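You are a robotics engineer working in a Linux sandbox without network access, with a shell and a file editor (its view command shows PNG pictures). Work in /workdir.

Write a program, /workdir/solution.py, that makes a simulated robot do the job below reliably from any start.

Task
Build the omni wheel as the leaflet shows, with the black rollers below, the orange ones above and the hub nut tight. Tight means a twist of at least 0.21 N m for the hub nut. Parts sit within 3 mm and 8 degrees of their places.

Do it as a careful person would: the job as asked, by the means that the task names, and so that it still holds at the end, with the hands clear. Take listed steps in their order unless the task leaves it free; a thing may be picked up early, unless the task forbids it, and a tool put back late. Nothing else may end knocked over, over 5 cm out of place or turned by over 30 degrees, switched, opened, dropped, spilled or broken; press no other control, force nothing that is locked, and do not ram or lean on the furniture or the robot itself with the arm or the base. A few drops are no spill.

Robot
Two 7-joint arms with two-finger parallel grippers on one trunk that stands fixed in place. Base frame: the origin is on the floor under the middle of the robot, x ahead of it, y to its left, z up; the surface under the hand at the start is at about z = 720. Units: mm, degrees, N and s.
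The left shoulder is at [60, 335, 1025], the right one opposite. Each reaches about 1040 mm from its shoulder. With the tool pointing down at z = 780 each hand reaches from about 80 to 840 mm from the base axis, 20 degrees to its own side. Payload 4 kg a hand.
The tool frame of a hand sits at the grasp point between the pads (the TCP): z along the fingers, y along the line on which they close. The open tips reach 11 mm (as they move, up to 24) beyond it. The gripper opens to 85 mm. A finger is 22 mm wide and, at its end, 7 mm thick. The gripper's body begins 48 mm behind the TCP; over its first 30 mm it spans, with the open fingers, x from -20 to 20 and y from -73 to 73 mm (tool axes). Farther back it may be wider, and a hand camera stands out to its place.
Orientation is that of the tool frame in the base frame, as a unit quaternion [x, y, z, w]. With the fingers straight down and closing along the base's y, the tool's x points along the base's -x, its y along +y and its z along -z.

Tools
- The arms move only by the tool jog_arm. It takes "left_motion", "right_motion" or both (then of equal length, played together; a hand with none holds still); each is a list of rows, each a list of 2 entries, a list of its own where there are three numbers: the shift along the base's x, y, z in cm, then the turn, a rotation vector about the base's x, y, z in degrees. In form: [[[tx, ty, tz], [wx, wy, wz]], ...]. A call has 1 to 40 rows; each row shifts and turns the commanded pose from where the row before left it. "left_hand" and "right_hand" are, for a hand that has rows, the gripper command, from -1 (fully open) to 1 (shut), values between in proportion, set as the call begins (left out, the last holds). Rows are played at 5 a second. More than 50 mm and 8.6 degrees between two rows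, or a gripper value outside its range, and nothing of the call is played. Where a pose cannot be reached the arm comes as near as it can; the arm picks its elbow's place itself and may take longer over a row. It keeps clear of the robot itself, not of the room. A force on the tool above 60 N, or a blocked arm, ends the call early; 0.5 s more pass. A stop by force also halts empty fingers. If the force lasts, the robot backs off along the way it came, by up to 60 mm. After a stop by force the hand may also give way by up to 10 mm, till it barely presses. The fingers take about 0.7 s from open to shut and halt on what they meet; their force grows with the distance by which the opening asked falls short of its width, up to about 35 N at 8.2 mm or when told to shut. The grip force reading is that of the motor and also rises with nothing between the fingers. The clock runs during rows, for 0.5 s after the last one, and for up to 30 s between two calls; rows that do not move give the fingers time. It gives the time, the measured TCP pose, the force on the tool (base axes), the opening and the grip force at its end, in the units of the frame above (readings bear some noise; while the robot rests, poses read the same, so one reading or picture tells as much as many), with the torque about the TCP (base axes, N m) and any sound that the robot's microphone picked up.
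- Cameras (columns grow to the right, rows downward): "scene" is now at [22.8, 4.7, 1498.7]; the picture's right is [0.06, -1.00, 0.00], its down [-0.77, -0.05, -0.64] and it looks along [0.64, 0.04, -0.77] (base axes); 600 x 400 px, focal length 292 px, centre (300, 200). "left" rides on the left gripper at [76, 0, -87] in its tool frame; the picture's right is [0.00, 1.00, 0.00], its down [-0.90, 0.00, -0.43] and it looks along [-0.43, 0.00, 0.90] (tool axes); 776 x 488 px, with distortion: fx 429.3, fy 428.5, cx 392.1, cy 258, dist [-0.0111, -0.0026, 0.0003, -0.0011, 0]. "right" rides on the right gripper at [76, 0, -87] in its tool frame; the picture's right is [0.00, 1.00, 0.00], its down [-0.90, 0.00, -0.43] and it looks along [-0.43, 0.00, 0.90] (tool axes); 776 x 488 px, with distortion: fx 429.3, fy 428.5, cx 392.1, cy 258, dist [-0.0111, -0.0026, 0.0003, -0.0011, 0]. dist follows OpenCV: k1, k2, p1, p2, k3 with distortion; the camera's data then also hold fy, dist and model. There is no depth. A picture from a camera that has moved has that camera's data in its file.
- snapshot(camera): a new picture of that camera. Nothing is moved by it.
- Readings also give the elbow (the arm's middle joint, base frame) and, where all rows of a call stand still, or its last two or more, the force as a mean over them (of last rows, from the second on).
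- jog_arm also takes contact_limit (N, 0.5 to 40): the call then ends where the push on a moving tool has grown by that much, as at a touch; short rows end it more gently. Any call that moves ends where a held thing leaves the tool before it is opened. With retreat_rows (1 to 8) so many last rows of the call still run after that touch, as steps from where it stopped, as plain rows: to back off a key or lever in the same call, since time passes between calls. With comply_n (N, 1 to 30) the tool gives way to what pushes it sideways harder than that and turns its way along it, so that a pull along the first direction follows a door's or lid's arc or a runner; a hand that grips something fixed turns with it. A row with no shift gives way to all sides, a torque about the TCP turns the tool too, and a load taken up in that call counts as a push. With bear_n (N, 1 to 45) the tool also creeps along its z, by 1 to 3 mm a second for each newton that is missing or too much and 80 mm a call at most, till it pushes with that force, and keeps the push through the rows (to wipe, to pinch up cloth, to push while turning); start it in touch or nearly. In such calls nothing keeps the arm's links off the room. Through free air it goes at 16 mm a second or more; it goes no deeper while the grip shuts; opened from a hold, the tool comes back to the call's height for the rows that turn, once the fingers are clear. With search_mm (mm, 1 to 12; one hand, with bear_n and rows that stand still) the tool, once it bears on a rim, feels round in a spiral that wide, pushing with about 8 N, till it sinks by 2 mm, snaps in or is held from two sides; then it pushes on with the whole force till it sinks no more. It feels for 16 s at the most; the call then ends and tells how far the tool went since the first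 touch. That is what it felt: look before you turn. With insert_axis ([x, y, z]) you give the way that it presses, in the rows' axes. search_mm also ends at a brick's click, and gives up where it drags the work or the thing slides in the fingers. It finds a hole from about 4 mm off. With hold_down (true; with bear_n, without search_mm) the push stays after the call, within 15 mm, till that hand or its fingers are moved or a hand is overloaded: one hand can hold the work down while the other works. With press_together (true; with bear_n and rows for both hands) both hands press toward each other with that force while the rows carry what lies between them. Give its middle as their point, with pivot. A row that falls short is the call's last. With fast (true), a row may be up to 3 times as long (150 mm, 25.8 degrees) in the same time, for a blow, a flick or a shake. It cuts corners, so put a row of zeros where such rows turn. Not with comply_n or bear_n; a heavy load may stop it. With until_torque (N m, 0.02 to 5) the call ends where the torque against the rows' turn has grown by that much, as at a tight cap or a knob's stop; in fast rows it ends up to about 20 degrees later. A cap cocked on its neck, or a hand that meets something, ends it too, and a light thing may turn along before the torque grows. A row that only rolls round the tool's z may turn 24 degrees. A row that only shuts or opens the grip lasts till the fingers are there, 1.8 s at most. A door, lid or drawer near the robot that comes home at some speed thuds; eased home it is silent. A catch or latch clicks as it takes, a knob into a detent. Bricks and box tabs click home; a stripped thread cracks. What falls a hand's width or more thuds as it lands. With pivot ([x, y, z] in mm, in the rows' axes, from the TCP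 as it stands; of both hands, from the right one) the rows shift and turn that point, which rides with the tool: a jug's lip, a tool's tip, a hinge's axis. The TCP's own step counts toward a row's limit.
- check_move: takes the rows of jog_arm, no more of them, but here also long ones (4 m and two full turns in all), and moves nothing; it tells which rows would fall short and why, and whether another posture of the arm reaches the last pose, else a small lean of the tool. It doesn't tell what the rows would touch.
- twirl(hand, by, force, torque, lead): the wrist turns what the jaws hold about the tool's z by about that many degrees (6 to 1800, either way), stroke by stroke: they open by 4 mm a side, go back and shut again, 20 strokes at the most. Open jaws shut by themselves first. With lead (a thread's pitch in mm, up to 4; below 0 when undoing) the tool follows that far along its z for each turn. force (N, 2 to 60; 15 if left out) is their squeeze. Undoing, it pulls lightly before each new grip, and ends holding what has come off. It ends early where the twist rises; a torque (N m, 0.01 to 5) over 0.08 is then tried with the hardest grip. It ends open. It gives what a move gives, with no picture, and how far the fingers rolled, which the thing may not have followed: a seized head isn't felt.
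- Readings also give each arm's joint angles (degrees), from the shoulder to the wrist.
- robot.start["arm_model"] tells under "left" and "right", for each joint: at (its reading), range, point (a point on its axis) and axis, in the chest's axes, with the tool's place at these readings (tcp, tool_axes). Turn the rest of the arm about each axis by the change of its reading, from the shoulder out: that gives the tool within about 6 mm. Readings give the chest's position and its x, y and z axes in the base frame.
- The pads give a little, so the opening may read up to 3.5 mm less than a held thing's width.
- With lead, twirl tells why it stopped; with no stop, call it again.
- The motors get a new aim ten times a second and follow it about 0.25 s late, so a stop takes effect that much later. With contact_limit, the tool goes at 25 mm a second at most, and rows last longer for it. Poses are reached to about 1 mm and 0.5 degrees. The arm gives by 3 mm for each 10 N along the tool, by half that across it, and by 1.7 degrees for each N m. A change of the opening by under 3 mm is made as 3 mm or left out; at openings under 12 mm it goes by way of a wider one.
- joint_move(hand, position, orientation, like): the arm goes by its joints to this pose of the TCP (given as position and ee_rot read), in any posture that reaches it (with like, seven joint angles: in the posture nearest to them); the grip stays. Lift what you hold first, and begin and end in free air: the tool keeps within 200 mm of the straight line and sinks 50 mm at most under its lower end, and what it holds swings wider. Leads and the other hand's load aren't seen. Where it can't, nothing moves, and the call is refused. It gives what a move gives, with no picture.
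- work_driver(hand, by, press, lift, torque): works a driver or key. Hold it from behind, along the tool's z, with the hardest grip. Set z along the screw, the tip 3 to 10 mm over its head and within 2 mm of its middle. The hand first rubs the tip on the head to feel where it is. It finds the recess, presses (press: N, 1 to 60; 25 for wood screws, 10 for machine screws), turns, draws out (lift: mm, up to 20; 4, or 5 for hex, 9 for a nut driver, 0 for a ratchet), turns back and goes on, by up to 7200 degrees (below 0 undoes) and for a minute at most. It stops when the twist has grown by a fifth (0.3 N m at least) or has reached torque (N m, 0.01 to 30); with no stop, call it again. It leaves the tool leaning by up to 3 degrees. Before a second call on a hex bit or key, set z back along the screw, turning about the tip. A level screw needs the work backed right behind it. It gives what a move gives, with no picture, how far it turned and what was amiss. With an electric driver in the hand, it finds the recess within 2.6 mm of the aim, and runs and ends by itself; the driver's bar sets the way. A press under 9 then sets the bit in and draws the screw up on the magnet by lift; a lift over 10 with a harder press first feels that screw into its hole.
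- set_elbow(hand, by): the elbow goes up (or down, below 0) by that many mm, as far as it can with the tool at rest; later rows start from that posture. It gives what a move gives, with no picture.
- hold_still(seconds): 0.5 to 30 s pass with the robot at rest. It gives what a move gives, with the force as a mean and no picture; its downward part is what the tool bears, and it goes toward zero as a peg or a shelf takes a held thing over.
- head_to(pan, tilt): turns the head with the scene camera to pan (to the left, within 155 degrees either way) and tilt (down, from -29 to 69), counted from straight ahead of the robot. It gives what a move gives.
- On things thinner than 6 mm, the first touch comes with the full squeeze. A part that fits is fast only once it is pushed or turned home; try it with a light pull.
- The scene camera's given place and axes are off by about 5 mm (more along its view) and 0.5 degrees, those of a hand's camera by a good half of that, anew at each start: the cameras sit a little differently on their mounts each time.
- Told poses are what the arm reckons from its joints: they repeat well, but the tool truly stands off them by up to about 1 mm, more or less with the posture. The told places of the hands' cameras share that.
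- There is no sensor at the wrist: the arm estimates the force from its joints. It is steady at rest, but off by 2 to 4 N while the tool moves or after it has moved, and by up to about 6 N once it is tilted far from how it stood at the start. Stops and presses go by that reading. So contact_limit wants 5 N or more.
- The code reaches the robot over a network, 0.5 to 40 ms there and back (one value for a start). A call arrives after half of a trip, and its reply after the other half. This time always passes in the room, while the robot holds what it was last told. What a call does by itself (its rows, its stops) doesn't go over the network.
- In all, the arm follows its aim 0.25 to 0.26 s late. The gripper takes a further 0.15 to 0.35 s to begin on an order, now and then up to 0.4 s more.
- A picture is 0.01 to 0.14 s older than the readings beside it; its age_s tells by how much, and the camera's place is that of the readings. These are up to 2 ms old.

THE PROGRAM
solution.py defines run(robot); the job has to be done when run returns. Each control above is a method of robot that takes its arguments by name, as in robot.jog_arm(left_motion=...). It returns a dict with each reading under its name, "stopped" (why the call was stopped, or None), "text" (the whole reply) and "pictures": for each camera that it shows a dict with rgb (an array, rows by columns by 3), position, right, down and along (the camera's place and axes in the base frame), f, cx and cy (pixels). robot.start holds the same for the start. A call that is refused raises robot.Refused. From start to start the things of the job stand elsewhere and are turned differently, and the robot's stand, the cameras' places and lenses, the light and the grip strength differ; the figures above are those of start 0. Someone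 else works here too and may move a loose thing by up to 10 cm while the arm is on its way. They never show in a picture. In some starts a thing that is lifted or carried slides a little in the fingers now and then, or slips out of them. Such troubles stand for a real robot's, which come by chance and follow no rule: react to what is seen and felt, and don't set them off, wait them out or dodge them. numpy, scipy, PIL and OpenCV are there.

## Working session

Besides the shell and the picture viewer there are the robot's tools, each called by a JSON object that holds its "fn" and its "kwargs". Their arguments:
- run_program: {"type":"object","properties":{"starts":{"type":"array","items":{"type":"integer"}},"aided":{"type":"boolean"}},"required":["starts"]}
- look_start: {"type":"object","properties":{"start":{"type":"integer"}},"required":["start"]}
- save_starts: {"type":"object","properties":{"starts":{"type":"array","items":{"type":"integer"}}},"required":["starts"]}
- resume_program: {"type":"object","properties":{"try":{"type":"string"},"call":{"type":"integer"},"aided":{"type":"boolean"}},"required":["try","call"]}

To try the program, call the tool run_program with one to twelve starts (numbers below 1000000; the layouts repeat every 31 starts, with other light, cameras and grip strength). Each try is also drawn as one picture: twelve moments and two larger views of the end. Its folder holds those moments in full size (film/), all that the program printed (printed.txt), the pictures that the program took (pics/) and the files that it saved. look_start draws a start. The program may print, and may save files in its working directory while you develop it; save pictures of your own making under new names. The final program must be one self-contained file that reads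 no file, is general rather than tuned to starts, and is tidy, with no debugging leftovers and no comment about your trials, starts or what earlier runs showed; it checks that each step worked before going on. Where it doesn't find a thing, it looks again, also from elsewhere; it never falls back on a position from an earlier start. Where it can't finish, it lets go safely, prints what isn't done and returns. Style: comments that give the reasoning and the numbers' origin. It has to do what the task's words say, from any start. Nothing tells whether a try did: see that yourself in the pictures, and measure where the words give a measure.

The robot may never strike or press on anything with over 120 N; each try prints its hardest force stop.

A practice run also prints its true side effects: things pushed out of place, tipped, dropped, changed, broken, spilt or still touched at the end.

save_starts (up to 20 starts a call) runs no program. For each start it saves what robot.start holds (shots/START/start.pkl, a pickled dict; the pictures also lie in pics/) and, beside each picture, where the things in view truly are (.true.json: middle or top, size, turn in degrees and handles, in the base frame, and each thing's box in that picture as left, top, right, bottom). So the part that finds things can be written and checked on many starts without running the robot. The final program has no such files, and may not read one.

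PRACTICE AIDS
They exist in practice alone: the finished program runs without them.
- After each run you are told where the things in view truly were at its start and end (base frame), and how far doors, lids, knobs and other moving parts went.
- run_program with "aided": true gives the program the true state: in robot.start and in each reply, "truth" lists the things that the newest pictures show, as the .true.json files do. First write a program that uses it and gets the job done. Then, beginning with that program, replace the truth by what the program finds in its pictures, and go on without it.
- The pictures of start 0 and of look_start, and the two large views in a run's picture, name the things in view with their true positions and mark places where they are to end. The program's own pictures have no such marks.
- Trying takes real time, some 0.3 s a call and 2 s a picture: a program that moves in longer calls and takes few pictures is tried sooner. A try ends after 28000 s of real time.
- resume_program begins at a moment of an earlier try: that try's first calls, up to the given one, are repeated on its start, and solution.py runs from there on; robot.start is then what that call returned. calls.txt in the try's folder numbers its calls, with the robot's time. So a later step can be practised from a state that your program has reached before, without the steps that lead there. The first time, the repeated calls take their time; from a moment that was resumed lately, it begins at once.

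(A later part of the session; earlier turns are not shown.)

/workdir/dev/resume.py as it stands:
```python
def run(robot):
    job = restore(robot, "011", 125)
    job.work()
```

View /workdir/pics/m.png

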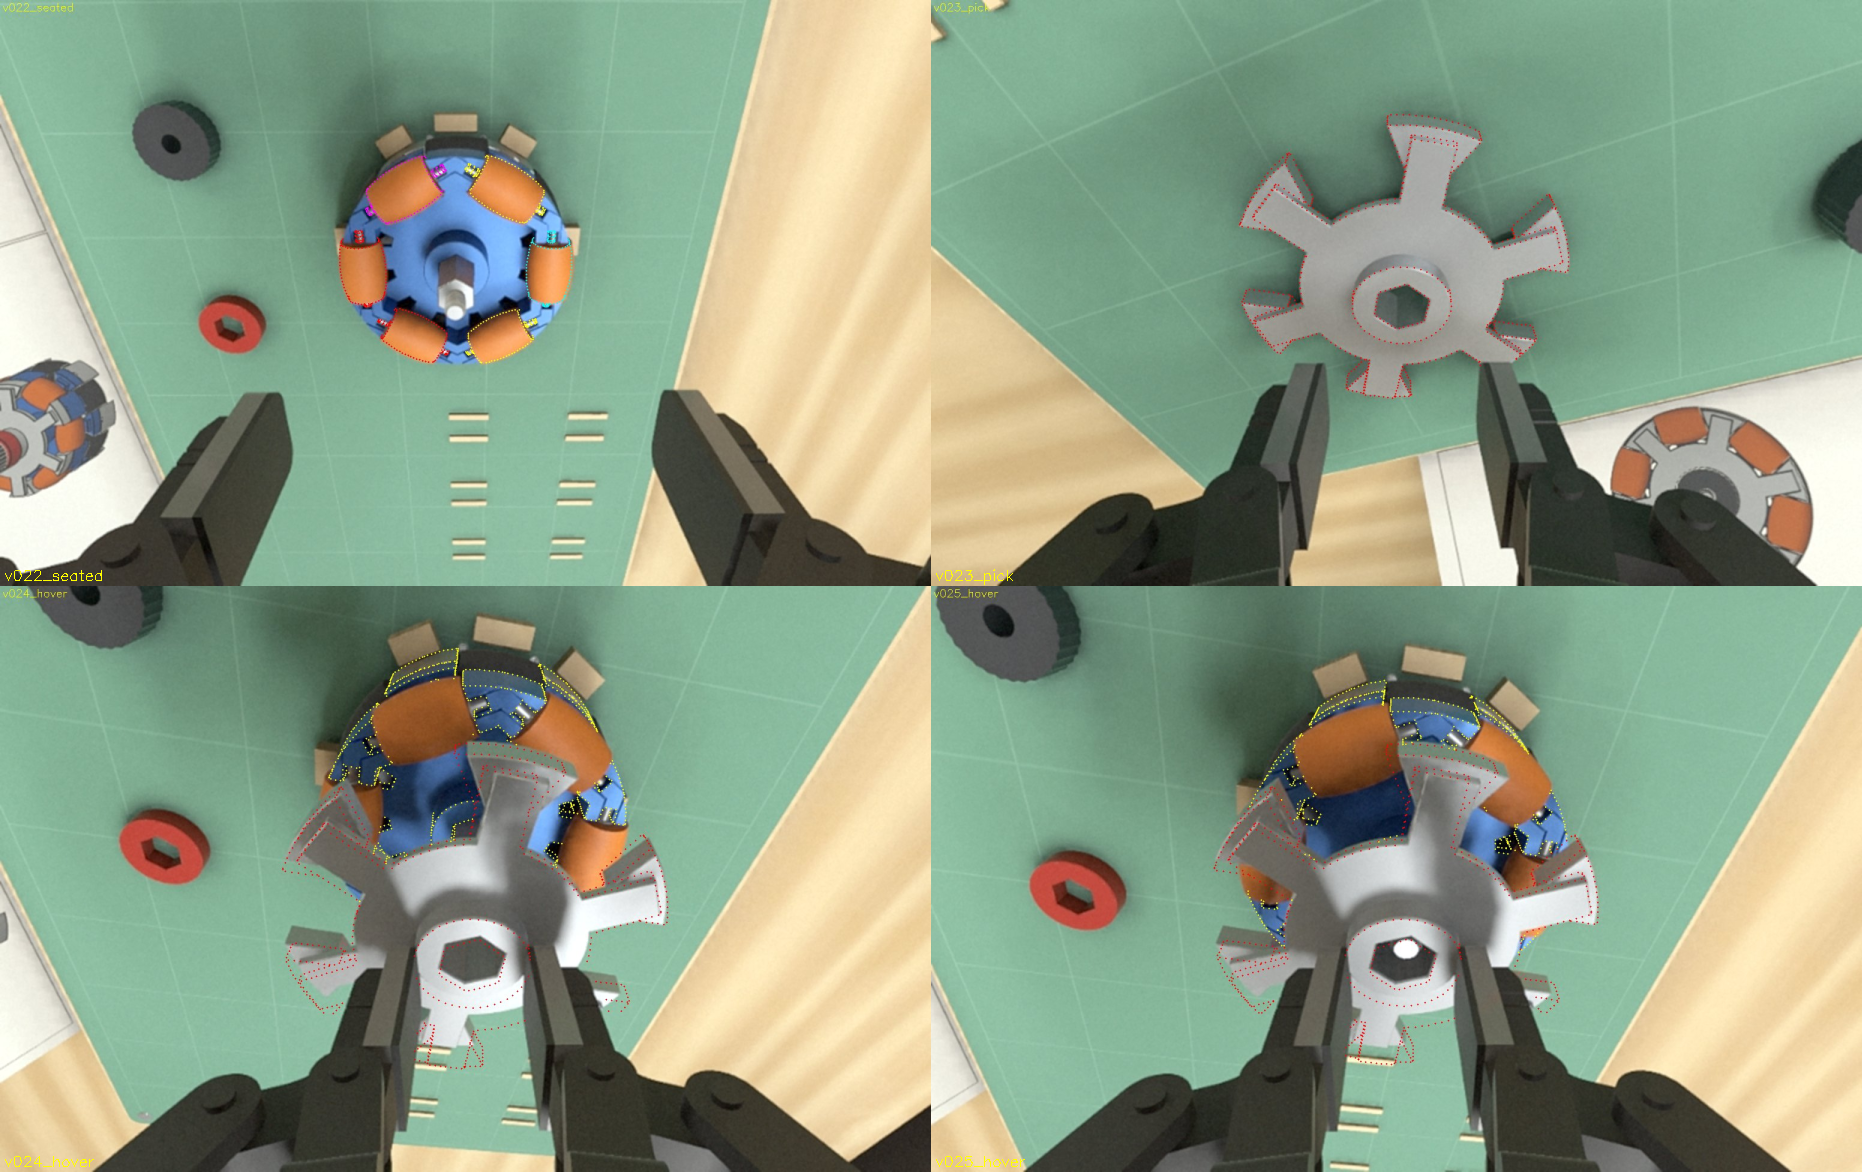

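```bash
cd /workdir && ls && cat build.py res.sh && wc -l src/*.py && cat src/p0_head.py src/p1_shapes.py
```

```text
build.py
dev
pics
res.sh
runs
shots
solution.py
src
start0
tab.py
import sys,glob,re
final='final' in sys.argv
parts=[open(f).read() for f in sorted(glob.glob('/workdir/src/p*.py')) if not (final and 'debug' in f)]
s=''.join(parts)
if final: s=''.join(l for l in s.splitlines(True) if '# DEBUG' not in l)
for a in sys.argv[1:]:
    if a.endswith('.py'): s+='\n\n'+open(a).read()
open('/workdir/solution.py','w').write(s); compile(s,'solution.py','exec'); print(len(s.splitlines()),'lines')
#!/bin/bash
# res.sh RUN CALL [extra python lines file]
cd /workdir
printf 'def run(robot):\n    job = restore(robot, "%s", %s)\n    %s\n' "$1" "$2" "${3:-job.work()}" > dev/resume.py
python3 build.py dev/resume.py
   12 src/p0_head.py
  315 src/p1_shapes.py
  212 src/p2_vision.py
   72 src/p3_things.py
  169 src/p4_arm.py
  358 src/p5_job.py
   55 src/p9_debug.py
 1193 total
"""Builds the omni wheel of the leaflet with two arms.

Units are mm, degrees, N and s; poses are 4 x 4 matrices in the base frame.
"""
from dataclasses import dataclass, replace
from functools import cached_property, lru_cache

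import cv2
import numpy as np
from scipy.optimize import linear_sum_assignment
from scipy.spatial.transform import Rotation


# ---------------------------------------------------------------- poses

def turn(axis, degrees):
    """Pose that turns about the x, y or z axis."""
    return pose(rotation=Rotation.from_euler(axis, degrees, degrees=True).as_matrix())


def pose(position=(0, 0, 0), rotation=np.eye(3)):
    result = np.eye(4)
    result[:3, :3], result[:3, 3] = rotation, position
    return result


def shift(x=0.0, y=0.0, z=0.0):
    return pose((x, y, z))


def spin(vector):
    """Rotation matrix of a rotation vector in degrees."""
    return Rotation.from_rotvec(vector, degrees=True).as_matrix()


def turn_between(start, end):
    """Rotation vector (base axes, degrees) from one pose's orientation to another's."""
    return Rotation.from_matrix(end[:3, :3] @ start[:3, :3].T).as_rotvec(degrees=True)


def apply(frame, points):
    return np.asarray(points, float) @ frame[:3, :3].T + frame[:3, 3]


def azimuth(vector):
    return np.degrees(np.arctan2(vector[1], vector[0]))


def wrap(angle, period=360.0):
    return (angle + period / 2) % period - period / 2


def tilt(frame):
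    return np.degrees(np.arccos(np.clip(frame[2, 2], -1, 1)))


inv = np.linalg.inv
norm = np.linalg.norm


# ---------------------------------------------------------------- shapes

def ring(radius, corners, first=0.0):
    angles = np.radians(first + np.arange(corners) * 360 / corners)
    return radius * np.c_[np.cos(angles), np.sin(angles)]


def hexagon(across_flats):
    return ring(across_flats / np.sqrt(3), 6, 30)


def oblong(x0, x1, y0, y1):
    return np.array([(x0, y0), (x1, y0), (x1, y1), (x0, y1)], float)


def turned(polygon, degrees):
    return np.asarray(polygon, float) @ turn("z", degrees)[:2, :2].T


class Shape:
    """A union of convex prisms along z, with points sampled on the edges that a camera sees."""

    SPACING = 1.5  # between edge samples: about 5 px at working distance

    def __init__(self):
        self.solids, self.samples, self.lathes = [], [], []

    def line(self, start, end, sides=np.zeros((2, 3))):
        """An edge; `sides` are the two directions off it, to test whether it is buried."""
        start, end = np.array(start, float), np.array(end, float)
        length = norm(end - start)
        count = max(1, round(length / self.SPACING))
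        for t in (np.arange(count) + 0.5) / count:
            self.samples.append([start + t * (end - start), (end - start) / length, *sides])

    def outline(self, polygon, z):
        for start, end in zip(polygon, np.roll(polygon, -1, 0)):
            self.line([*start, z], [*end, z])

    def solid(self, polygon, z0, z1):
        """A prism that hides things but has no edges of its own."""
        polygon = np.array(polygon, float)
        if cv2.contourArea(polygon.astype(np.float32), True) < 0:
            polygon = polygon[::-1]
        sides = np.roll(polygon, -1, 0) - polygon
        normals = np.c_[sides[:, 1], -sides[:, 0], np.zeros(len(sides))] / norm(sides, axis=1)[:, None]
        walls = np.c_[normals, (normals[:, :2] * polygon).sum(1)]
        self.solids.append(np.r_[walls, [[0, 0, 1, z1], [0, 0, -1, -z0]]])
        return polygon, sides, normals

    def prism(self, polygon, z0, z1):
        polygon, sides, normals = self.solid(polygon, z0, z1)
        for i, corner in enumerate(polygon):
            for z in (z0, z1):
                self.line([*corner, z], [*(corner + sides[i]), z], [normals[i], (0, 0, 1)])
            if normals[i] @ normals[i - 1] < 0.9:  # a real corner, not a step along a curve
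                off = inv([normals[i, :2], normals[i - 1, :2]]).T
                self.line([*corner, z0], [*corner, z1], np.c_[off, [0, 0]])

    def cylinder(self, radius, z0, z1, corners=48):
        self.prism(ring(radius, corners), z0, z1)
        heights = np.linspace(z0 + 0.7, z1 - 0.7, max(2, round((z1 - z0) / self.SPACING)))
        self.lathes.append((heights, np.full(len(heights), radius)))

    def finish(self):
        """Drops edges that lie inside the union or on a flat face of it."""
        self.planes = np.vstack(self.solids).astype(np.float32)
        self.first = np.cumsum([0] + [len(solid) for solid in self.solids[:-1]])
        points, tangents, one, other = np.array(self.samples, float).reshape(-1, 4, 3).transpose(1, 0, 2)
        filled = sum((self.distance(points + 0.25 * (a * one + b * other)) < 0.02).astype(int)
                     for a in (-1, 1) for b in (-1, 1))
        real = (filled % 2 == 1) | ~one.any(1)
        self.points, self.tangents = points[real], tangents[real]
        return self

    def distance(self, points):
        """A lower bound of each point's distance from the shape; below zero inside."""
        beyond = points @ self.planes[:, :3].T - self.planes[:, 3]
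        return np.maximum.reduceat(beyond, self.first, axis=1).min(1)

    def hides(self, points, eye):
        """Which lines of sight from the points to the eye run through the shape."""
        normals = self.planes[:, :3].T
        room = self.planes[:, 3] - 0.15 - points.astype(np.float32) @ normals  # 0.15: not by their own face
        rate = (eye - points).astype(np.float32) @ normals
        rate[rate == 0] = 1e-9
        crossing = room / rate
        enter = np.maximum.reduceat(np.where(rate < 0, crossing, 0), self.first, axis=1)
        leave = np.minimum.reduceat(np.where(rate > 0, crossing, 1), self.first, axis=1)
        return (leave > np.maximum(enter, 0)).any(1)

    def edges(self, eye):
        """Edge samples and tangents, with the outlines of round faces as seen from the eye."""
        points, tangents = [self.points], [self.tangents]
        for z, radius in self.lathes:
            cosine = (radius + np.gradient(radius, z) * (eye[2] - z)) / np.hypot(*eye[:2])
            if abs(cosine).max() < 1:
                for side in (-1, 1):
                    angle = np.arctan2(eye[1], eye[0]) + side * np.arccos(cosine)
                    contour = np.c_[radius * np.cos(angle), radius * np.sin(angle), z]
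                    along = np.gradient(contour, axis=0)
                    points.append(contour)
                    tangents.append(along / norm(along, axis=1)[:, None])
        return np.vstack(points), np.vstack(tangents)


# The kit's dimensions were measured in close pictures from all sides, scaled by the
# mat's 50 mm grid; they are good to about 0.1 mm. Each part has its origin in the middle
# of its underside and a flat of its hexagon toward x; a roller has its axle along z.
SLOT_RADIUS = 40.0                        # of the rollers' axles from the wheel's axis
HALF_GAP, RIM, POST_INSIDE = 13.6, 48.6, 33.0
BASE_HEIGHT, MIDDLE_HEIGHT, COVER_HEIGHT, COLLAR_HEIGHT, NUT_HEIGHT = 14.4, 24.6, 15.9, 8.6, 13.8
SHAFT_TOP, STUD_TOP = 61.6, 73.5
SLOT_DEPTH = 5.5
ROLLER_RADIUS, PIN_RADIUS = 9.6, 1.5
HUB_RADIUS, COLLAR_RADIUS, NUT_RADIUS = 14.0, 15.9, 15.8
TAN30 = np.tan(np.radians(30))


def on_rim(across):
    return np.sqrt(RIM ** 2 - across ** 2), across


def add_posts(shape, first_gap, z0, z1):
    """Six posts, each with two slots; drawn per half post as (radial, across the gap)."""
    inner, outer, back = 37.6, 42.4, 18.6
    halves = [([(POST_INSIDE, HALF_GAP), (inner, HALF_GAP), (inner, inner * TAN30),
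                (POST_INSIDE, POST_INSIDE * TAN30)], z1),
              ([(outer, HALF_GAP), on_rim(HALF_GAP), on_rim(18.7), (outer, 23.75)], z1),
              ([(inner, back), (outer, back), (outer, 23.75), on_rim(RIM / 2), (inner, inner * TAN30)], z1),
              (oblong(inner, outer, HALF_GAP, back), z1 - SLOT_DEPTH)]
    for gap in range(first_gap, 360, 60):
        for side in (1, -1):
            for polygon, top in halves:
                shape.prism(turned(np.array(polygon) * [1, side], gap), z0, top)


def add_spokes(shape, first, length, z0, z1):
    for angle in range(first, 360, 60):
        shape.prism(turned(oblong(25, length, -5.5, 5.5), angle), z0, z1)


def add_caps(shape, first):
    """The six feet with which a plate closes the slots below it."""
    half = 30 - np.degrees(np.arcsin(HALF_GAP / RIM))
    arc = [turned((RIM, 0), angle) for angle in np.linspace(-half, half, 6)]
    corner = turned((POST_INSIDE, HALF_GAP), -30)
    for angle in range(first, 360, 60):
        shape.prism(turned([corner, *arc, corner * [1, -1]], angle), 0, 6.9)


def base_shape():
    shape = Shape()
    shape.cylinder(29.45, 0, 3.7, 96)
    shape.cylinder(HUB_RADIUS, 3.7, 12.6)
    shape.solid(ring(12.3, 24), 12.6, BASE_HEIGHT)  # the hub's chamfered top
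    shape.prism(hexagon(14), BASE_HEIGHT, SHAFT_TOP)
    shape.cylinder(3.2, SHAFT_TOP, STUD_TOP, 16)
    add_spokes(shape, 0, 36, 0, 3.7)
    add_posts(shape, 30, 0, BASE_HEIGHT)
    return shape.finish()


def jig_shape():
    """The wooden blocks round the base: one behind each post, and one in two of the gaps."""
    shape = Shape()
    for angle in range(0, 360, 60):
        shape.prism(turned(oblong(50.2, 58.3, -7.05, 7.05), angle), 0, 7)
    for angle in (90, 270):
        shape.prism(turned(oblong(51.4, 58.3, -9.1, 9.1), angle), 0, 7)
    return shape.finish()


def plate_shape(height, disc_top, first_cap):
    shape = Shape()
    shape.cylinder(29.45, 7, disc_top, 96)
    shape.cylinder(HUB_RADIUS, 0, height)
    shape.outline(hexagon(14.5), height)
    add_spokes(shape, first_cap, 46, 6.9, disc_top)
    add_caps(shape, first_cap)
    return shape


def middle_shape():
    shape = plate_shape(MIDDLE_HEIGHT, 10.6, 0)
    add_spokes(shape, 30, 36, 7, 10.6)
    add_posts(shape, 0, 10.2, MIDDLE_HEIGHT)
    return shape.finish()


def ring_shape(radius, height, hole):
    shape = Shape()
    shape.cylinder(radius, 0, height)
    shape.outline(hole, height)
    return shape.finish()


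def roller_shape():
    shape = Shape()
    half, end_radius = 13.0, 7.9
    z = np.linspace(-half, half, 19)
    radius = ROLLER_RADIUS - (ROLLER_RADIUS - end_radius) * (z / half) ** 2
    for i in range(0, 18, 3):
        shape.solid(ring(min(radius[i], radius[i + 3]), 24), max(z[i] - 0.2, -half), min(z[i + 3] + 0.2, half))
    shape.lathes.append((z[1:-1], radius[1:-1]))
    for side in (1, -1):
        shape.outline(ring(end_radius, 32), side * half)
        shape.cylinder(PIN_RADIUS, *sorted([side * half, side * 18.0]), 12)
    return shape.finish()


BASE, JIG, MIDDLE, ROLLER = base_shape(), jig_shape(), middle_shape(), roller_shape()
COVER = plate_shape(COVER_HEIGHT, 9.6, 30).finish()
COLLAR = ring_shape(COLLAR_RADIUS, COLLAR_HEIGHT, hexagon(14.5))
NUT = ring_shape(NUT_RADIUS, NUT_HEIGHT, ring(4.0, 16))


def tip_reach(opening):
    """How far the fingertips stand beyond the TCP: they swing on links of 57.5 mm, from 11 to 24."""
    return np.sqrt(57.5 ** 2 - (opening / 2 - 5.7) ** 2) - 33.0


def pad_shape(opening):
    """Both pads (22 x 37.5 x 6.6, round corners), and the pose of that drawing in the tool frame."""
    shape, tip = Shape(), tip_reach(opening)
    corner = [(5.5, tip - 5.5) + turned((5.5, 0), angle) for angle in np.linspace(0, 90, 6)]
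    face = np.array([(11, tip - 37.5), *corner, *(np.array(corner)[::-1] * [-1, 1]), (-11, tip - 37.5)])
    for side in (1, -1):
        inside, rubber, outside = (side * (opening / 2 + depth) for depth in (0, 1.25, 6.55))
        shape.solid(face, *sorted([inside, outside]))
        for start, end in zip(face[3:-1], face[4:]):
            shape.line([*start, inside], [*end, inside])
        for start, end in zip(face[:3], face[1:4]):
            shape.line([*start, outside], [*end, outside])
        shape.line([*face[0], rubber], [*face[1], rubber])
        shape.line([*face[0], rubber], [*face[0], outside])
        shape.line([*face[3], inside], [*face[3], outside])
    return shape.finish(), turn("x", 90)


@lru_cache
def finger_shape(opening):
    """The room that the fingers and their links take up, and that drawing's pose in the tool frame."""
    shape, tip = Shape(), tip_reach(opening)
    # Half width, then corners as (outward from the pad's face, back from the tip).
    pieces = [(11.0, [(0, 0), (7.5, 0), (7.5, 37.5), (0, 37.5)]),
              (7.5, [(7, 6), (13, 7), (15, 35), (7, 37.5)]),
              (13.5, [(0, 37.5), (17, 35), (28, 45), (32, 52), (0, 52)]),
              (19.5, [(-1, 39), (13, 39), (13, 100), (-1, 100)]),
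              (13.5, [(12, 52), (32, 52), (52, 90), (12, 100)])]
    for side in (1, -1):
        for half, corners in pieces:
            shape.solid([(tip - back, side * (opening / 2 + out)) for out, back in corners], -half, half)
    return shape.finish(), turn("y", -90)



def palm_shape():
    """The gripper's body and the camera, in the tool frame."""
    shape = Shape()
    shape.solid(oblong(-20, 20, -60, 60), -78, -48)
    shape.solid(oblong(-45, 45, -55, 55), -200, -78)
    shape.solid(oblong(20, 105, -25, 25), -130, -74)
    return shape.finish()


PALM = palm_shape()
```

```bash
cd /workdir && cat src/p2_vision.py src/p3_things.py
```

```text
# ---------------------------------------------------------------- pictures

def told_camera(picture):
    axes = Rotation.from_matrix(np.c_[picture["right"], picture["down"], picture["along"]])
    return pose(picture["position"], axes.as_matrix())


class View:
    """A picture and the camera that took it.

    A hand camera is placed by the tool's pose and its measured `mount` on the tool, since
    its told place is several millimetres off.
    """

    def __init__(self, picture, tool=None, mount=None, opening=None):
        self.rgb = np.ascontiguousarray(picture["rgb"])
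        self.smooth = cv2.GaussianBlur(self.rgb.astype(np.float32), (0, 0), 0.7)
        self.frame = told_camera(picture) if tool is None else tool @ mount
        self.focal = np.array([picture["f"], picture.get("fy", picture["f"])])
        self.centre = np.array([picture["cx"], picture["cy"]]) - 0.5  # pixel middles are whole numbers here
        self.dist = np.array(picture.get("dist", np.zeros(5)), float)
        self.tool, self.opening = tool, opening
        self.fingers = []
        if tool is not None:
            shape, drawn = finger_shape(opening)
            self.fingers = [(shape, tool @ drawn)]

    @property
    def eye(self):
        return self.frame[:3, 3]

    @cached_property
    def colours(self):
        """Log red over green, log blue over green and log brightness, less those of the green mat.

        That takes out the light and the camera's colour cast.
        """
        logs = np.log(self.smooth + 8)  # 8: keeps the grain of dark pixels small
        values = np.dstack([logs[..., 0] - logs[..., 1], logs[..., 2] - logs[..., 1], logs.mean(2)])
        usual = np.array([-0.35, -0.21, 4.76])  # the mat, over many lights
        green = norm(values[..., :2] - usual[:2], axis=2) < 0.2
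        return values - (np.median(values[green], 0) if green.mean() > 0.01 else usual)

    @cached_property
    def finger_mask(self):
        rows, columns = self.rgb.shape[:2]
        pixels = np.mgrid[2:rows:4, 2:columns:4][::-1].transpose(1, 2, 0)
        covered = self.hidden(self.eye + 500 * self.rays(pixels), self.fingers).reshape(pixels.shape[:2])
        return cv2.resize(cv2.dilate(covered.astype(np.uint8), None), (columns, rows)) > 0

    @cached_property
    def slopes(self):
        """Blurred, saturating strength (0 to 1) of edges in eight directions."""
        dx, dy = (cv2.Sobel(self.smooth, -1, *order, scale=1 / 8) for order in ((1, 0), (0, 1)))
        total = norm(np.sqrt(dx ** 2 + dy ** 2), axis=2)
        across = [norm(dx * np.cos(angle) + dy * np.sin(angle), axis=2) for angle in np.arange(8) * np.pi / 8]
        return np.stack([cv2.GaussianBlur(np.clip((total - 2) / 10, 0, 1) * (slope / (total + 1e-6)) ** 4, (0, 0), 1.0)
                         for slope in across])

    def project(self, points):
        local = (np.asarray(points, float) - self.eye) @ self.frame[:3, :3]
        depth = np.maximum(local[..., 2], 1.0)
        x, y = local[..., 0] / depth, local[..., 1] / depth
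        k1, k2, p1, p2, k3 = self.dist
        r2 = np.minimum(x * x + y * y, 2.0)  # the lens model holds within the picture only
        gain = 1 + r2 * (k1 + r2 * (k2 + r2 * k3))
        return np.stack([x * gain + 2 * p1 * x * y + p2 * (r2 + 2 * x * x),
                         y * gain + p1 * (r2 + 2 * y * y) + 2 * p2 * x * y], -1) * self.focal + self.centre

    def rays(self, pixels):
        matrix = np.array([[self.focal[0], 0, self.centre[0]], [0, self.focal[1], self.centre[1]], [0, 0, 1]])
        flat = cv2.undistortPoints(np.array(pixels, float).reshape(-1, 1, 2), matrix, self.dist).reshape(-1, 2)
        return np.c_[flat, np.ones(len(flat))] @ self.frame[:3, :3].T

    def on_level(self, pixels, z):
        """Where the pixels' rays meet the level plane at height z."""
        rays = self.rays(pixels)
        return self.eye + rays * ((z - self.eye[2]) / np.minimum(rays[:, 2], -1e-3))[:, None]

    def within(self, pixels, margin=4):
        size = np.array(self.rgb.shape[1::-1])
        return ((pixels > margin) & (pixels < size - 1 - margin)).all(-1)

    def hidden(self, points, bodies):
        result = np.zeros(len(points), bool)
        for shape, frame in bodies:
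            back = inv(frame)
            result[~result] = shape.hides(apply(back, points[~result]), apply(back, self.eye))
        return result

    def visible_edges(self, bodies, screens):
        """Edge samples of the bodies in plain sight, with the edges' normals in the picture."""
        points, tangents = [], []
        for shape, frame in bodies:
            local, along = shape.edges(apply(inv(frame), self.eye))
            points.append(apply(frame, local))
            tangents.append(along @ frame[:3, :3].T)
        points, tangents = np.vstack(points), np.vstack(tangents)
        pixels = self.project(points)
        along = self.project(points + tangents) - pixels
        length = norm(along, axis=1)
        keep = self.within(pixels) & (length > 0.3 * np.median(length))  # not seen end on
        keep[keep] = ~self.hidden(points[keep], bodies + screens)
        return points[keep], along[keep, ::-1] * [1, -1] / length[keep, None]

    def nearest_edges(self, pixels, normals, reach):
        """Offset (px) along each normal to the best colour step within reach, and a weight for it."""
        steps = np.arange(-reach - 1.5, reach + 1.51, 0.5)
        sideways = normals[:, ::-1] * [1, -1]
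        spots = (pixels[:, None, None] + normals[:, None, None] * steps[:, None, None]
                 + sideways[:, None, None] * np.array([-1.2, 0, 1.2])[:, None])
        spots = spots.reshape(len(pixels), -1, 2).astype(np.float32)
        colours = cv2.remap(self.smooth, spots, None, cv2.INTER_CUBIC, borderMode=cv2.BORDER_REPLICATE)
        colours = colours.reshape(len(pixels), len(steps), 3, 3).mean(2)
        slope = norm(colours[:, 2:] - colours[:, :-2], axis=2)
        before, here, after, steps = slope[:, :-2], slope[:, 1:-1], slope[:, 2:], steps[2:-2]
        merit = np.where((here >= before) & (here > after), np.sqrt(here) * np.exp(-(steps / reach) ** 2), 0)
        best = np.arange(len(pixels)), merit.argmax(1)
        bend = np.minimum(before[best] - 2 * here[best] + after[best], -1e-6)
        offsets = steps[best[1]] + np.clip(0.25 * (before[best] - after[best]) / bend, -0.25, 0.25)
        # Grain makes steps of up to 3 levels a pixel; from 13 on it is surely an edge.
        return offsets, np.clip((here[best] - 3) / 10, 0, 1) * (merit[best] > 0)

    def edge_strength(self, pixels, normals):
        layer = np.round(np.arctan2(normals[:, 1], normals[:, 0]) / np.pi * 8).astype(int) % 8
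        spots = np.clip(np.round(pixels).astype(int), 0, np.array(self.rgb.shape[1::-1]) - 1)
        return self.slopes[layer, spots[..., 1], spots[..., 0]]


def placed(parts, frame):
    return [(shape, frame @ relative) for shape, relative in parts]


def alone(shape):
    return [(shape, np.eye(4))]


def search(view, parts, trials, moves, screens=()):
    """Tries the parts' edges in all trial poses, each at all moves (n x 3); returns the best pose."""
    best, best_score = trials[0], 0.0
    for trial in trials:
        points, normals = view.visible_edges(placed(parts, trial), list(screens))
        if len(points) < 20:
            continue
        stride = 1 + len(points) // 300
        scores = view.edge_strength(view.project(points[::stride] + moves[:, None]), normals[::stride]).mean(1)
        if scores.max() > best_score:
            best, best_score = shift(*moves[scores.argmax()]) @ trial, scores.max()
    return best


def grid(*spans, step):
    axes = [np.arange(-round(span / step), round(span / step) + 1) * step for span in spans]
    return np.stack(np.meshgrid(*axes), -1).reshape(-1, len(spans))


def fit(views, parts, frame, spread, screens=(), reaches=(4, 2.5, 1.5, 1.5), expected=None, axes=np.eye(3)):
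    """Lays the edges of rigidly joined parts onto those in the pictures.

    `spread` is how far the pose may be expected to differ from `expected` (else from the first
    guess): three shifts and three turns along `axes`. Returns the pose and the share of the
    visible edges that were found within a pixel.
    """
    expected = frame if expected is None else expected
    stiffness = np.diag(1 / np.array(spread, float) ** 2)
    share = 0.0
    for reach in reaches:
        rows, offsets, weights = [], [], []
        for view in views:
            points, normals = view.visible_edges(placed(parts, frame), list(screens))
            if len(points) < 12:
                continue
            pixels = view.project(points)
            offset, weight = view.nearest_edges(pixels, normals, reach)
            motions = [*axes.T, *(np.cross(np.radians(axis), points - frame[:3, 3]) for axis in axes.T)]
            rows.append(np.stack([((view.project(points + 0.01 * motion) - pixels) * normals).sum(1) / 0.01
                                  for motion in motions], 1))
            offsets.append(offset)
            weights.append(weight)
        if not rows:
            return frame, 0.0
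        rows, offsets, weights = np.vstack(rows), np.concatenate(offsets), np.concatenate(weights)
        strayed = np.r_[(frame[:3, 3] - expected[:3, 3]) @ axes, turn_between(expected, frame) @ axes]
        step = np.zeros(6)
        for _ in range(8):
            # Neighbouring samples err together, so each counts as good to one pixel only.
            robust = weights / (1 + ((offsets - rows @ step) / (reach / 3)) ** 2)
            step = np.linalg.solve(rows.T @ (rows * robust[:, None]) + stiffness,
                                   rows.T @ (robust * offsets) - stiffness @ strayed)
        share = np.mean((abs(offsets - rows @ step) < 1) * np.minimum(3 * weights, 1))
        frame = pose(frame[:3, 3] + axes @ step[:3], spin(axes @ step[3:]) @ frame[:3, :3])
    return frame, share


def find_mount(views, told):
    """A hand camera's true pose on the tool, from where its own open pads show.

    The views are all treated as taken from one tool pose, so that only the pads agree.
    """
    pads = [pad_shape(views[0].opening)]
    # A camera is said to sit about 3 mm off, more along its view: search three to four times that.
    moves = (grid(9, 9, 0, step=0.6)[:, None] + grid(0, 0, 13, step=1.3)).reshape(-1, 3) @ told[:3, :3].T
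    scores = np.zeros(len(moves))
    for view in views:
        view.frame = told
        points, normals = view.visible_edges(pads, [])
        for some in np.array_split(np.arange(len(moves)), 20):
            scores[some] += view.edge_strength(view.project(points[::2] + moves[some, None]), normals[::2]).mean(1)
    seen, share = fit(views, pads, shift(*moves[scores.argmax()]), (20, 20, 20, 0.15, 0.15, 0.15))
    return inv(seen) @ told, share



# ---------------------------------------------------------------- finding things

@dataclass(frozen=True, eq=False)
class Kind:
    """A kind of part. Its frame has z up as it lies on the mat; a roller's axle is along x."""
    name: str
    parts: list       # shapes, with their poses in that frame
    colour: tuple     # middle of its colour, see View.colours
    shades: tuple     # range of its brightness
    rest: float       # height of the origin over what it lies on
    patch: tuple      # height and radius of the disc that its colour fills
    period: float     # the turn after which it looks the same; 0 if it is round
    width: float = 0  # between the pads
    grip: float = 0   # height of the pads' lowest point over the origin


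# Colours are medians over pictures in all kinds of light. The pads reach 4.5 mm past a roller's
# axle, and stay 1 to 3 mm above the face round a hub or below a ring.
NEUTRAL, DARK, LIGHT = (0.36, 0.2), (-2.5, -0.25), (-0.25, 0.9)
LYING = [(ROLLER, turn("y", 90))]
BLACK_ROLLER = Kind("black roller", LYING, NEUTRAL, DARK, ROLLER_RADIUS, (2, 10), 180, 2 * ROLLER_RADIUS, -4.5)
ORANGE_ROLLER = replace(BLACK_ROLLER, name="orange roller", colour=(0.98, -0.52), shades=(-1.2, 0.6))
BASE_PLATE = Kind("spindle plate", alone(BASE), NEUTRAL, LIGHT, 0, (4, 29), 60)
MIDDLE_PLATE = Kind("middle plate", alone(MIDDLE), (-0.15, 0.71), (-1.6, 0.4), 0, (14, 40), 60, 2 * HUB_RADIUS, 13.5)
COVER_PLATE = Kind("cover plate", alone(COVER), NEUTRAL, LIGHT, 0, (10, 29), 60, 2 * HUB_RADIUS, 10.6)
THRUST_COLLAR = Kind("thrust collar", alone(COLLAR), (1.41, 0.02), (-1.6, 0.2), 0, (7, 16), 60, 2 * COLLAR_RADIUS, 1.5)
HUB_NUT = Kind("hub nut", alone(NUT), NEUTRAL, DARK, 0, (10, 16), 0, 2 * NUT_RADIUS, 3.5)
LOOSE_KINDS = BLACK_ROLLER, ORANGE_ROLLER, MIDDLE_PLATE, COVER_PLATE, THRUST_COLLAR, HUB_NUT


@dataclass(eq=False)
class Thing:
    kind: Kind
    frame: np.ndarray
    share: float = 1.0  # of its edges that were found

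    @property
    def place(self):
        return self.frame[:3, 3]

    @property
    def bodies(self):
        return placed(self.kind.parts, self.frame)


def patches(view, kind, level):
    """Places over the given level where the kind's colour fills a disc of its size."""
    scale, half = 1.5, 260  # a map of 1.5 mm cells that holds all that a hand camera sees sharply enough
    height, radius = kind.patch
    middle = view.on_level([view.centre], level + kind.rest + height)[0]
    plan = middle + grid(half * scale, half * scale, 0, step=scale).reshape(2 * half + 1, -1, 3)
    # The nearest other colour (orange from red) lies 0.7 away, the mat 0.41 from neutral.
    mask = ((norm(view.colours[..., :2] - kind.colour, axis=2) < (0.17 if kind.colour == NEUTRAL else 0.33))
            & (view.colours[..., 2] > kind.shades[0]) & (view.colours[..., 2] < kind.shades[1]) & ~view.finger_mask)
    filled = cv2.remap(mask.astype(np.float32), view.project(plan).astype(np.float32), None, cv2.INTER_LINEAR)
    disc = cv2.getStructuringElement(cv2.MORPH_ELLIPSE, (2 * round(radius / scale) + 1,) * 2)
    filled = cv2.GaussianBlur(cv2.filter2D(filled, -1, disc / disc.sum()), (0, 0), radius / scale / 3)
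    peaks = (filled > 0.4) & (filled >= cv2.dilate(filled, np.ones_like(disc)))
    return plan[peaks][np.argsort(-filled[peaks])] - [0, 0, height]


def recognise(view, kind, place, screens=(), rise=1.0):
    """Fits a part that stands upright near the place, its height known to about `rise`."""
    screens = view.fingers + list(screens)
    angles = np.arange(0, kind.period, kind.period / 15) if kind.period else [0]
    reach = 3 + kind.patch[1] / 4  # how far a patch's middle strays through shading and slant
    frame = search(view, kind.parts, [shift(*place) @ turn("z", angle) for angle in angles],
                   grid(reach, reach, 0, step=reach / 8), screens)
    spread = (5, 5, rise, 0.2, 0.2, 10 if kind.period else 0.01)
    return Thing(kind, *fit([view], kind.parts, frame, spread, screens))
```

```bash
cd /workdir && cat src/p4_arm.py src/p9_debug.py
```

```text
# ---------------------------------------------------------------- arms

class Trouble(Exception):
    """A step did not work out as it should."""


DOWN = turn("y", 180)                          # fingers down, the camera on the robot's side
UPPER_ARM, FOREARM, HAND = 421.0, 314.0, 309.6  # between the joints' axes, from the arm model
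STILL = [[0, 0, 0], [0, 0, 0]]


def lean_and_yaw(tool):
    """Splits an orientation into the shortest lean from straight down, and a turn before that."""
    axis = np.cross([0, 0, -1], tool[:3, 2])
    lean = axis / max(norm(axis), 1e-9) * np.degrees(np.arcsin(min(norm(axis), 1)))
    return lean, azimuth((spin(-lean) @ tool[:3, :3] @ DOWN[:3, :3].T)[:, 0])


def row(step, rotation=(0, 0, 0)):
    return [[float(mm) / 10 for mm in step], [float(degrees) for degrees in rotation]]


def rows_along(way, pace):
    """A straight shift in equal rows of at most `pace` mm."""
    count = max(1, int(np.ceil(norm(way) / pace)))
    return [row(np.array(way) / count)] * count


class Arm:
    def __init__(self, robot, readings, side):
        self.robot, self.readings, self.side = robot, readings, side
        self.outward = 1 if side == "left" else -1
        self.shoulder = np.array(readings["chest position"]) + [60, 335 * self.outward, 0]
        self.told_mount = self.mount = inv(self.tool) @ told_camera(readings["pictures"][side])
        self.aim = self.tool  # the commanded pose, which rows start from; it is not told, so it is tracked
        self.parked = False
        self.load = None      # the held part, with its frame relative to the tool

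    def read(self, name):
        return np.array(self.readings[f"{self.side}_{name}"], float)

    @property
    def tool(self):
        return pose(self.read("position"), Rotation.from_quat(self.read("ee_rot")).as_matrix())

    @property
    def opening(self):
        return float(self.read("opening"))

    def call(self, control, **arguments):
        reply = getattr(self.robot, control)(**arguments)
        self.readings.update(reply)
        trace(self, control, arguments, reply)  # DEBUG
        return reply

    def jog(self, rows, opening=None, **options):
        """Plays the rows; returns why they were stopped, or None."""
        if opening is not None:
            options[f"{self.side}_hand"] = float(np.clip(1 - (opening + 0.3) / 42.5, -1, 1))
        self.parked = False
        stopped = None
        while rows and not stopped:
            some, rows = rows[:40], rows[40:]
            stopped = self.call("jog_arm", **{f"{self.side}_motion": some}, **options)["stopped"]
            for step, rotation in some:
                self.aim = pose(self.aim[:3, 3] + 10 * np.array(step), spin(rotation) @ self.aim[:3, :3])
        if stopped and "row's line" in stopped and not np.any([step[:2] for step, _ in some]):
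            self.aim[2, 3] = self.tool[2, 3]
        elif stopped:
            self.aim = self.tool
        if self.load and self.opening < self.load.kind.width - 6:
            raise Trouble(f"the {self.load.kind.name} slipped out of the fingers")
        return stopped

    def heed_reading(self):
        """In free air the readings scatter round the commanded pose, so they keep its track true."""
        error, angle = self.tool[:3, 3] - self.aim[:3, 3], turn_between(self.aim, self.tool)
        gain = 0.25 if norm(error) < 2 else 1
        self.aim = pose(self.aim[:3, 3] + gain * error, spin(gain * angle) @ self.aim[:3, :3])

    def view(self, picture):
        # The camera's axes are told with more digits than the tool's quaternion.
        tool = pose(self.read("position"), (told_camera(picture) @ inv(self.told_mount))[:3, :3])
        return View(picture, tool, self.mount, self.opening)

    def look(self):
        return self.view(self.call("snapshot", camera=self.side)["pictures"][self.side])

    def posture(self, tool, swivel=15.0):
        """The wrist's distance from the shoulder and its twist, bend and roll at a tool pose.

        The arm picks its elbow's place itself; it keeps it up and `swivel` degrees outward.
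        """
        span = tool[:3, 3] - HAND * tool[:3, 2] - self.shoulder
        reach = norm(span)
        along = span / reach
        up = np.array([0, 0, 1]) - along * along[2]
        up = spin(-self.outward * swivel * along) @ up / norm(up)
        slope = np.arccos(np.clip((FOREARM ** 2 + reach ** 2 - UPPER_ARM ** 2) / (2 * FOREARM * reach), -1, 1))
        forearm = along * np.cos(slope) - up * np.sin(slope)
        under = -along * np.sin(slope) - up * np.cos(slope)
        twist = azimuth([tool[:3, 2] @ under, tool[:3, 2] @ np.cross(forearm, under)])
        bend = np.degrees(np.arccos(np.clip(forearm @ tool[:3, 2], -1, 1)))
        return reach, twist, bend, azimuth(forearm @ tool[:3, :2])

    def strain(self, tool):
        """0 for an easy pose, about 1 for each limit that it comes close to.

        The limits: a straight arm (735 mm), a straight or folded wrist (0, 117), the roll's
        ends (175), and the other arm's side.
        """
        strains = []
        for swivel in (0, 35):
            reach, twist, bend, roll = self.posture(tool, swivel)
            across = -self.outward * min(tool[1, 3], tool[1, 3] - HAND * tool[1, 2], key=lambda y: self.outward * y)
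            excess = [(reach - 660) / 50, (reach - 715) / 5, (40 - bend) / 35, (bend - 95) / 12,
                      (abs(twist) - 70) / 70, (abs(roll) - 140) / 25, (across - 100) / 150]
            strains.append((np.maximum(excess, 0) ** 2).sum())
        return max(strains)

    def rows_between(self, start, end, pace):
        """A straight way on which the hand turns round the side that its roll joint allows."""
        (lean, yaw), (last_lean, last_yaw) = lean_and_yaw(start), lean_and_yaw(end)
        roll = self.posture(end)[3] - self.posture(start)[3]
        by = roll + wrap(last_yaw - yaw - roll)
        if abs(wrap(by)) < 15:  # no full circle for a small correction
            by = wrap(by)
        way = end[:3, 3] - start[:3, 3]
        count = int(np.ceil(max(norm(way) / pace, (abs(by) + norm(last_lean - lean)) / 8, 1)))
        frames = [pose(rotation=spin(lean + t * (last_lean - lean))) @ turn("z", yaw + t * by)
                  for t in np.linspace(0, 1, count + 1)]
        return [row(way / count, turn_between(one, other)) for one, other in zip(frames, frames[1:])]

    def move(self, *stops, opening=None, pace=35.0):
        """Goes through free air by way of the given tool poses, and comes to rest."""
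        way = [self.aim, *stops]
        rows = [one for start, end in zip(way, way[1:]) for one in self.rows_between(start, end, pace)]
        last = np.array(rows.pop())
        stopped = self.jog(rows + [(last * share).tolist() for share in (0.65, 0.35)] + [STILL] * 2, opening)
        self.heed_reading()
        if stopped:
            raise Trouble(f"the {self.side} arm was {stopped}")
        if norm(self.tool[:3, 3] - stops[-1][:3, 3]) > 6 or norm(turn_between(self.tool, stops[-1])) > 3:
            raise Trouble(f"the {self.side} arm does not reach {np.round(stops[-1][:3, 3])}")

    def line_up(self, target, tolerance):
        """Brings the TCP within the tolerance of the vertical through the target.

        The joints go in steps of about 0.1 degrees, which leaves the TCP up to 0.7 mm off, and
        small shifts do not help. A slight rocking of the hand makes the steps fall differently.
        """
        self.move(target, pace=6)
        for attempt in range(16):
            if norm(self.tool[:2, 3] - target[:2, 3]) < tolerance * (1 + attempt / 12):
                break
            rocked = pose(target[:3, 3], spin([*turned((0.15, 0), 137.5 * attempt), 0]) @ target[:3, :3])
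            self.jog([row(rocked[:3, 3] - self.aim[:3, 3], turn_between(self.aim, rocked)), STILL])
            self.heed_reading()

    def lower(self, floor, pace=1.2, limit=7):
        """Goes straight down until the TCP is at that height or touches; returns how far it fell short."""
        self.jog(rows_along([0, 0, floor - self.aim[2, 3]], pace), contact_limit=limit)
        return self.tool[2, 3] - floor

    def release(self, spare):
        width, self.load = self.load.kind.width, None
        self.jog([STILL], opening=width + spare)


# DEBUG helpers
np.set_printoptions(suppress=True, linewidth=200, precision=2)
COUNT = [0, 0]
def six(T): return np.r_[T[:3, 3], Rotation.from_matrix(T[:3, :3]).as_rotvec(degrees=True)]
def log(*a): print(f"[{COUNT[1]}]", *[round(float(x), 2) if isinstance(x, (float, np.floating)) else x for x in a], flush=True)
def trace(arm, control, arguments, reply):
    COUNT[1] += 1
    with open("trace.txt", "a") as f:
        m = arguments.get(arm.side + "_motion")
        extra = {k: v for k, v in arguments.items() if not k.endswith("_motion")}
        print(COUNT[1], arm.side[0], control, len(m) if m else "", extra, "t", reply.get("time"), arm.read("position"), "F", arm.read("wrist_force"), "M", arm.read("moment"),
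              "o", arm.opening, "J", arm.read("joint angles").round().astype(int), "model", np.round(arm.posture(arm.tool)).astype(int), "E", arm.read("elbow").round().astype(int), (reply.get("stopped") or "")[:150], file=f)
        if control not in ("jog_arm", "snapshot") or "search_mm" in arguments: print("   ", reply["text"].split("time:")[0][:600], file=f)
def show(v, groups, label, screens=(), full=False):
    import pickle
    COUNT[0] += 1
    name = f"v{COUNT[0]:03d}_{label}"
    uvs = [v.project(v.visible_edges(g, v.fingers + [s for s in screens if not any(s is b for b in g)])[0]) for g in groups]
    im = v.rgb.astype(float); im = (255 * np.clip(im / np.percentile(im, 99.5), 0, 1) ** .75).astype(np.uint8)
    im = cv2.resize(im, None, fx=2, fy=2, interpolation=cv2.INTER_CUBIC)
    for uv, col in zip(uvs, [(255, 0, 0), (255, 255, 0), (0, 255, 255), (255, 0, 255)] * 9):
        for p in (uv + .5) * 2 - .5: cv2.circle(im, (int(round(p[0])), int(round(p[1]))), 1, col, -1)
    cv2.putText(im, name, (4, 18), 0, 0.6, (255, 255, 0), 1)
    cv2.imwrite(name + ".jpg", im[:, :, ::-1], [cv2.IMWRITE_JPEG_QUALITY, 85])
    ok, png = cv2.imencode(".png", v.rgb)
    pickle.dump(dict(png=png, frame=v.frame, focal=v.focal, centre=v.centre, dist=v.dist, tool=v.tool, opening=v.opening,
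                     groups=[[f for s, f in g] for g in groups]), open(name + ".pkl", "wb"))
KINDS = {k.name: k for k in (*LOOSE_KINDS, BASE_PLATE)}
def pack(v):
    if isinstance(v, Thing): return ("THING", v.kind.name, v.frame, v.share)
    if isinstance(v, list): return [pack(x) for x in v]
    return v
def unpack(v):
    if isinstance(v, tuple) and len(v) == 4 and isinstance(v[0], str) and v[0] == "THING": return Thing(KINDS[v[1]], v[2], v[3])
    if isinstance(v, list): return [unpack(x) for x in v]
    return v
def checkpoint(job):
    import pickle
    d = dict(job={k: pack(v) for k, v in vars(job).items() if k not in ("robot", "arms")},
             arms=[{k: pack(v) for k, v in vars(a).items() if k not in ("robot", "readings")} for a in job.arms],
             readings={k: v for k, v in job.arms[0].readings.items() if k not in ("pictures", "truth")})
    pickle.dump(d, open(f"state{COUNT[1]}.pkl", "wb"))
def restore(robot, run, call):
    import pickle, glob
    d = pickle.load(open(glob.glob(f"/workdir/runs/{run}*/state{call}.pkl")[0], "rb"))
    job = Job.__new__(Job); job.robot = robot; job.arms = []
    vars(job).update({k: unpack(v) for k, v in d["job"].items()})
    readings = dict(d["readings"]); readings.update(robot.start)
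    for a in d["arms"]:
        arm = Arm.__new__(Arm); arm.robot, arm.readings = robot, readings
        vars(arm).update({k: unpack(v) for k, v in a.items()}); job.arms.append(arm)
    COUNT[1] = call
    return job
```

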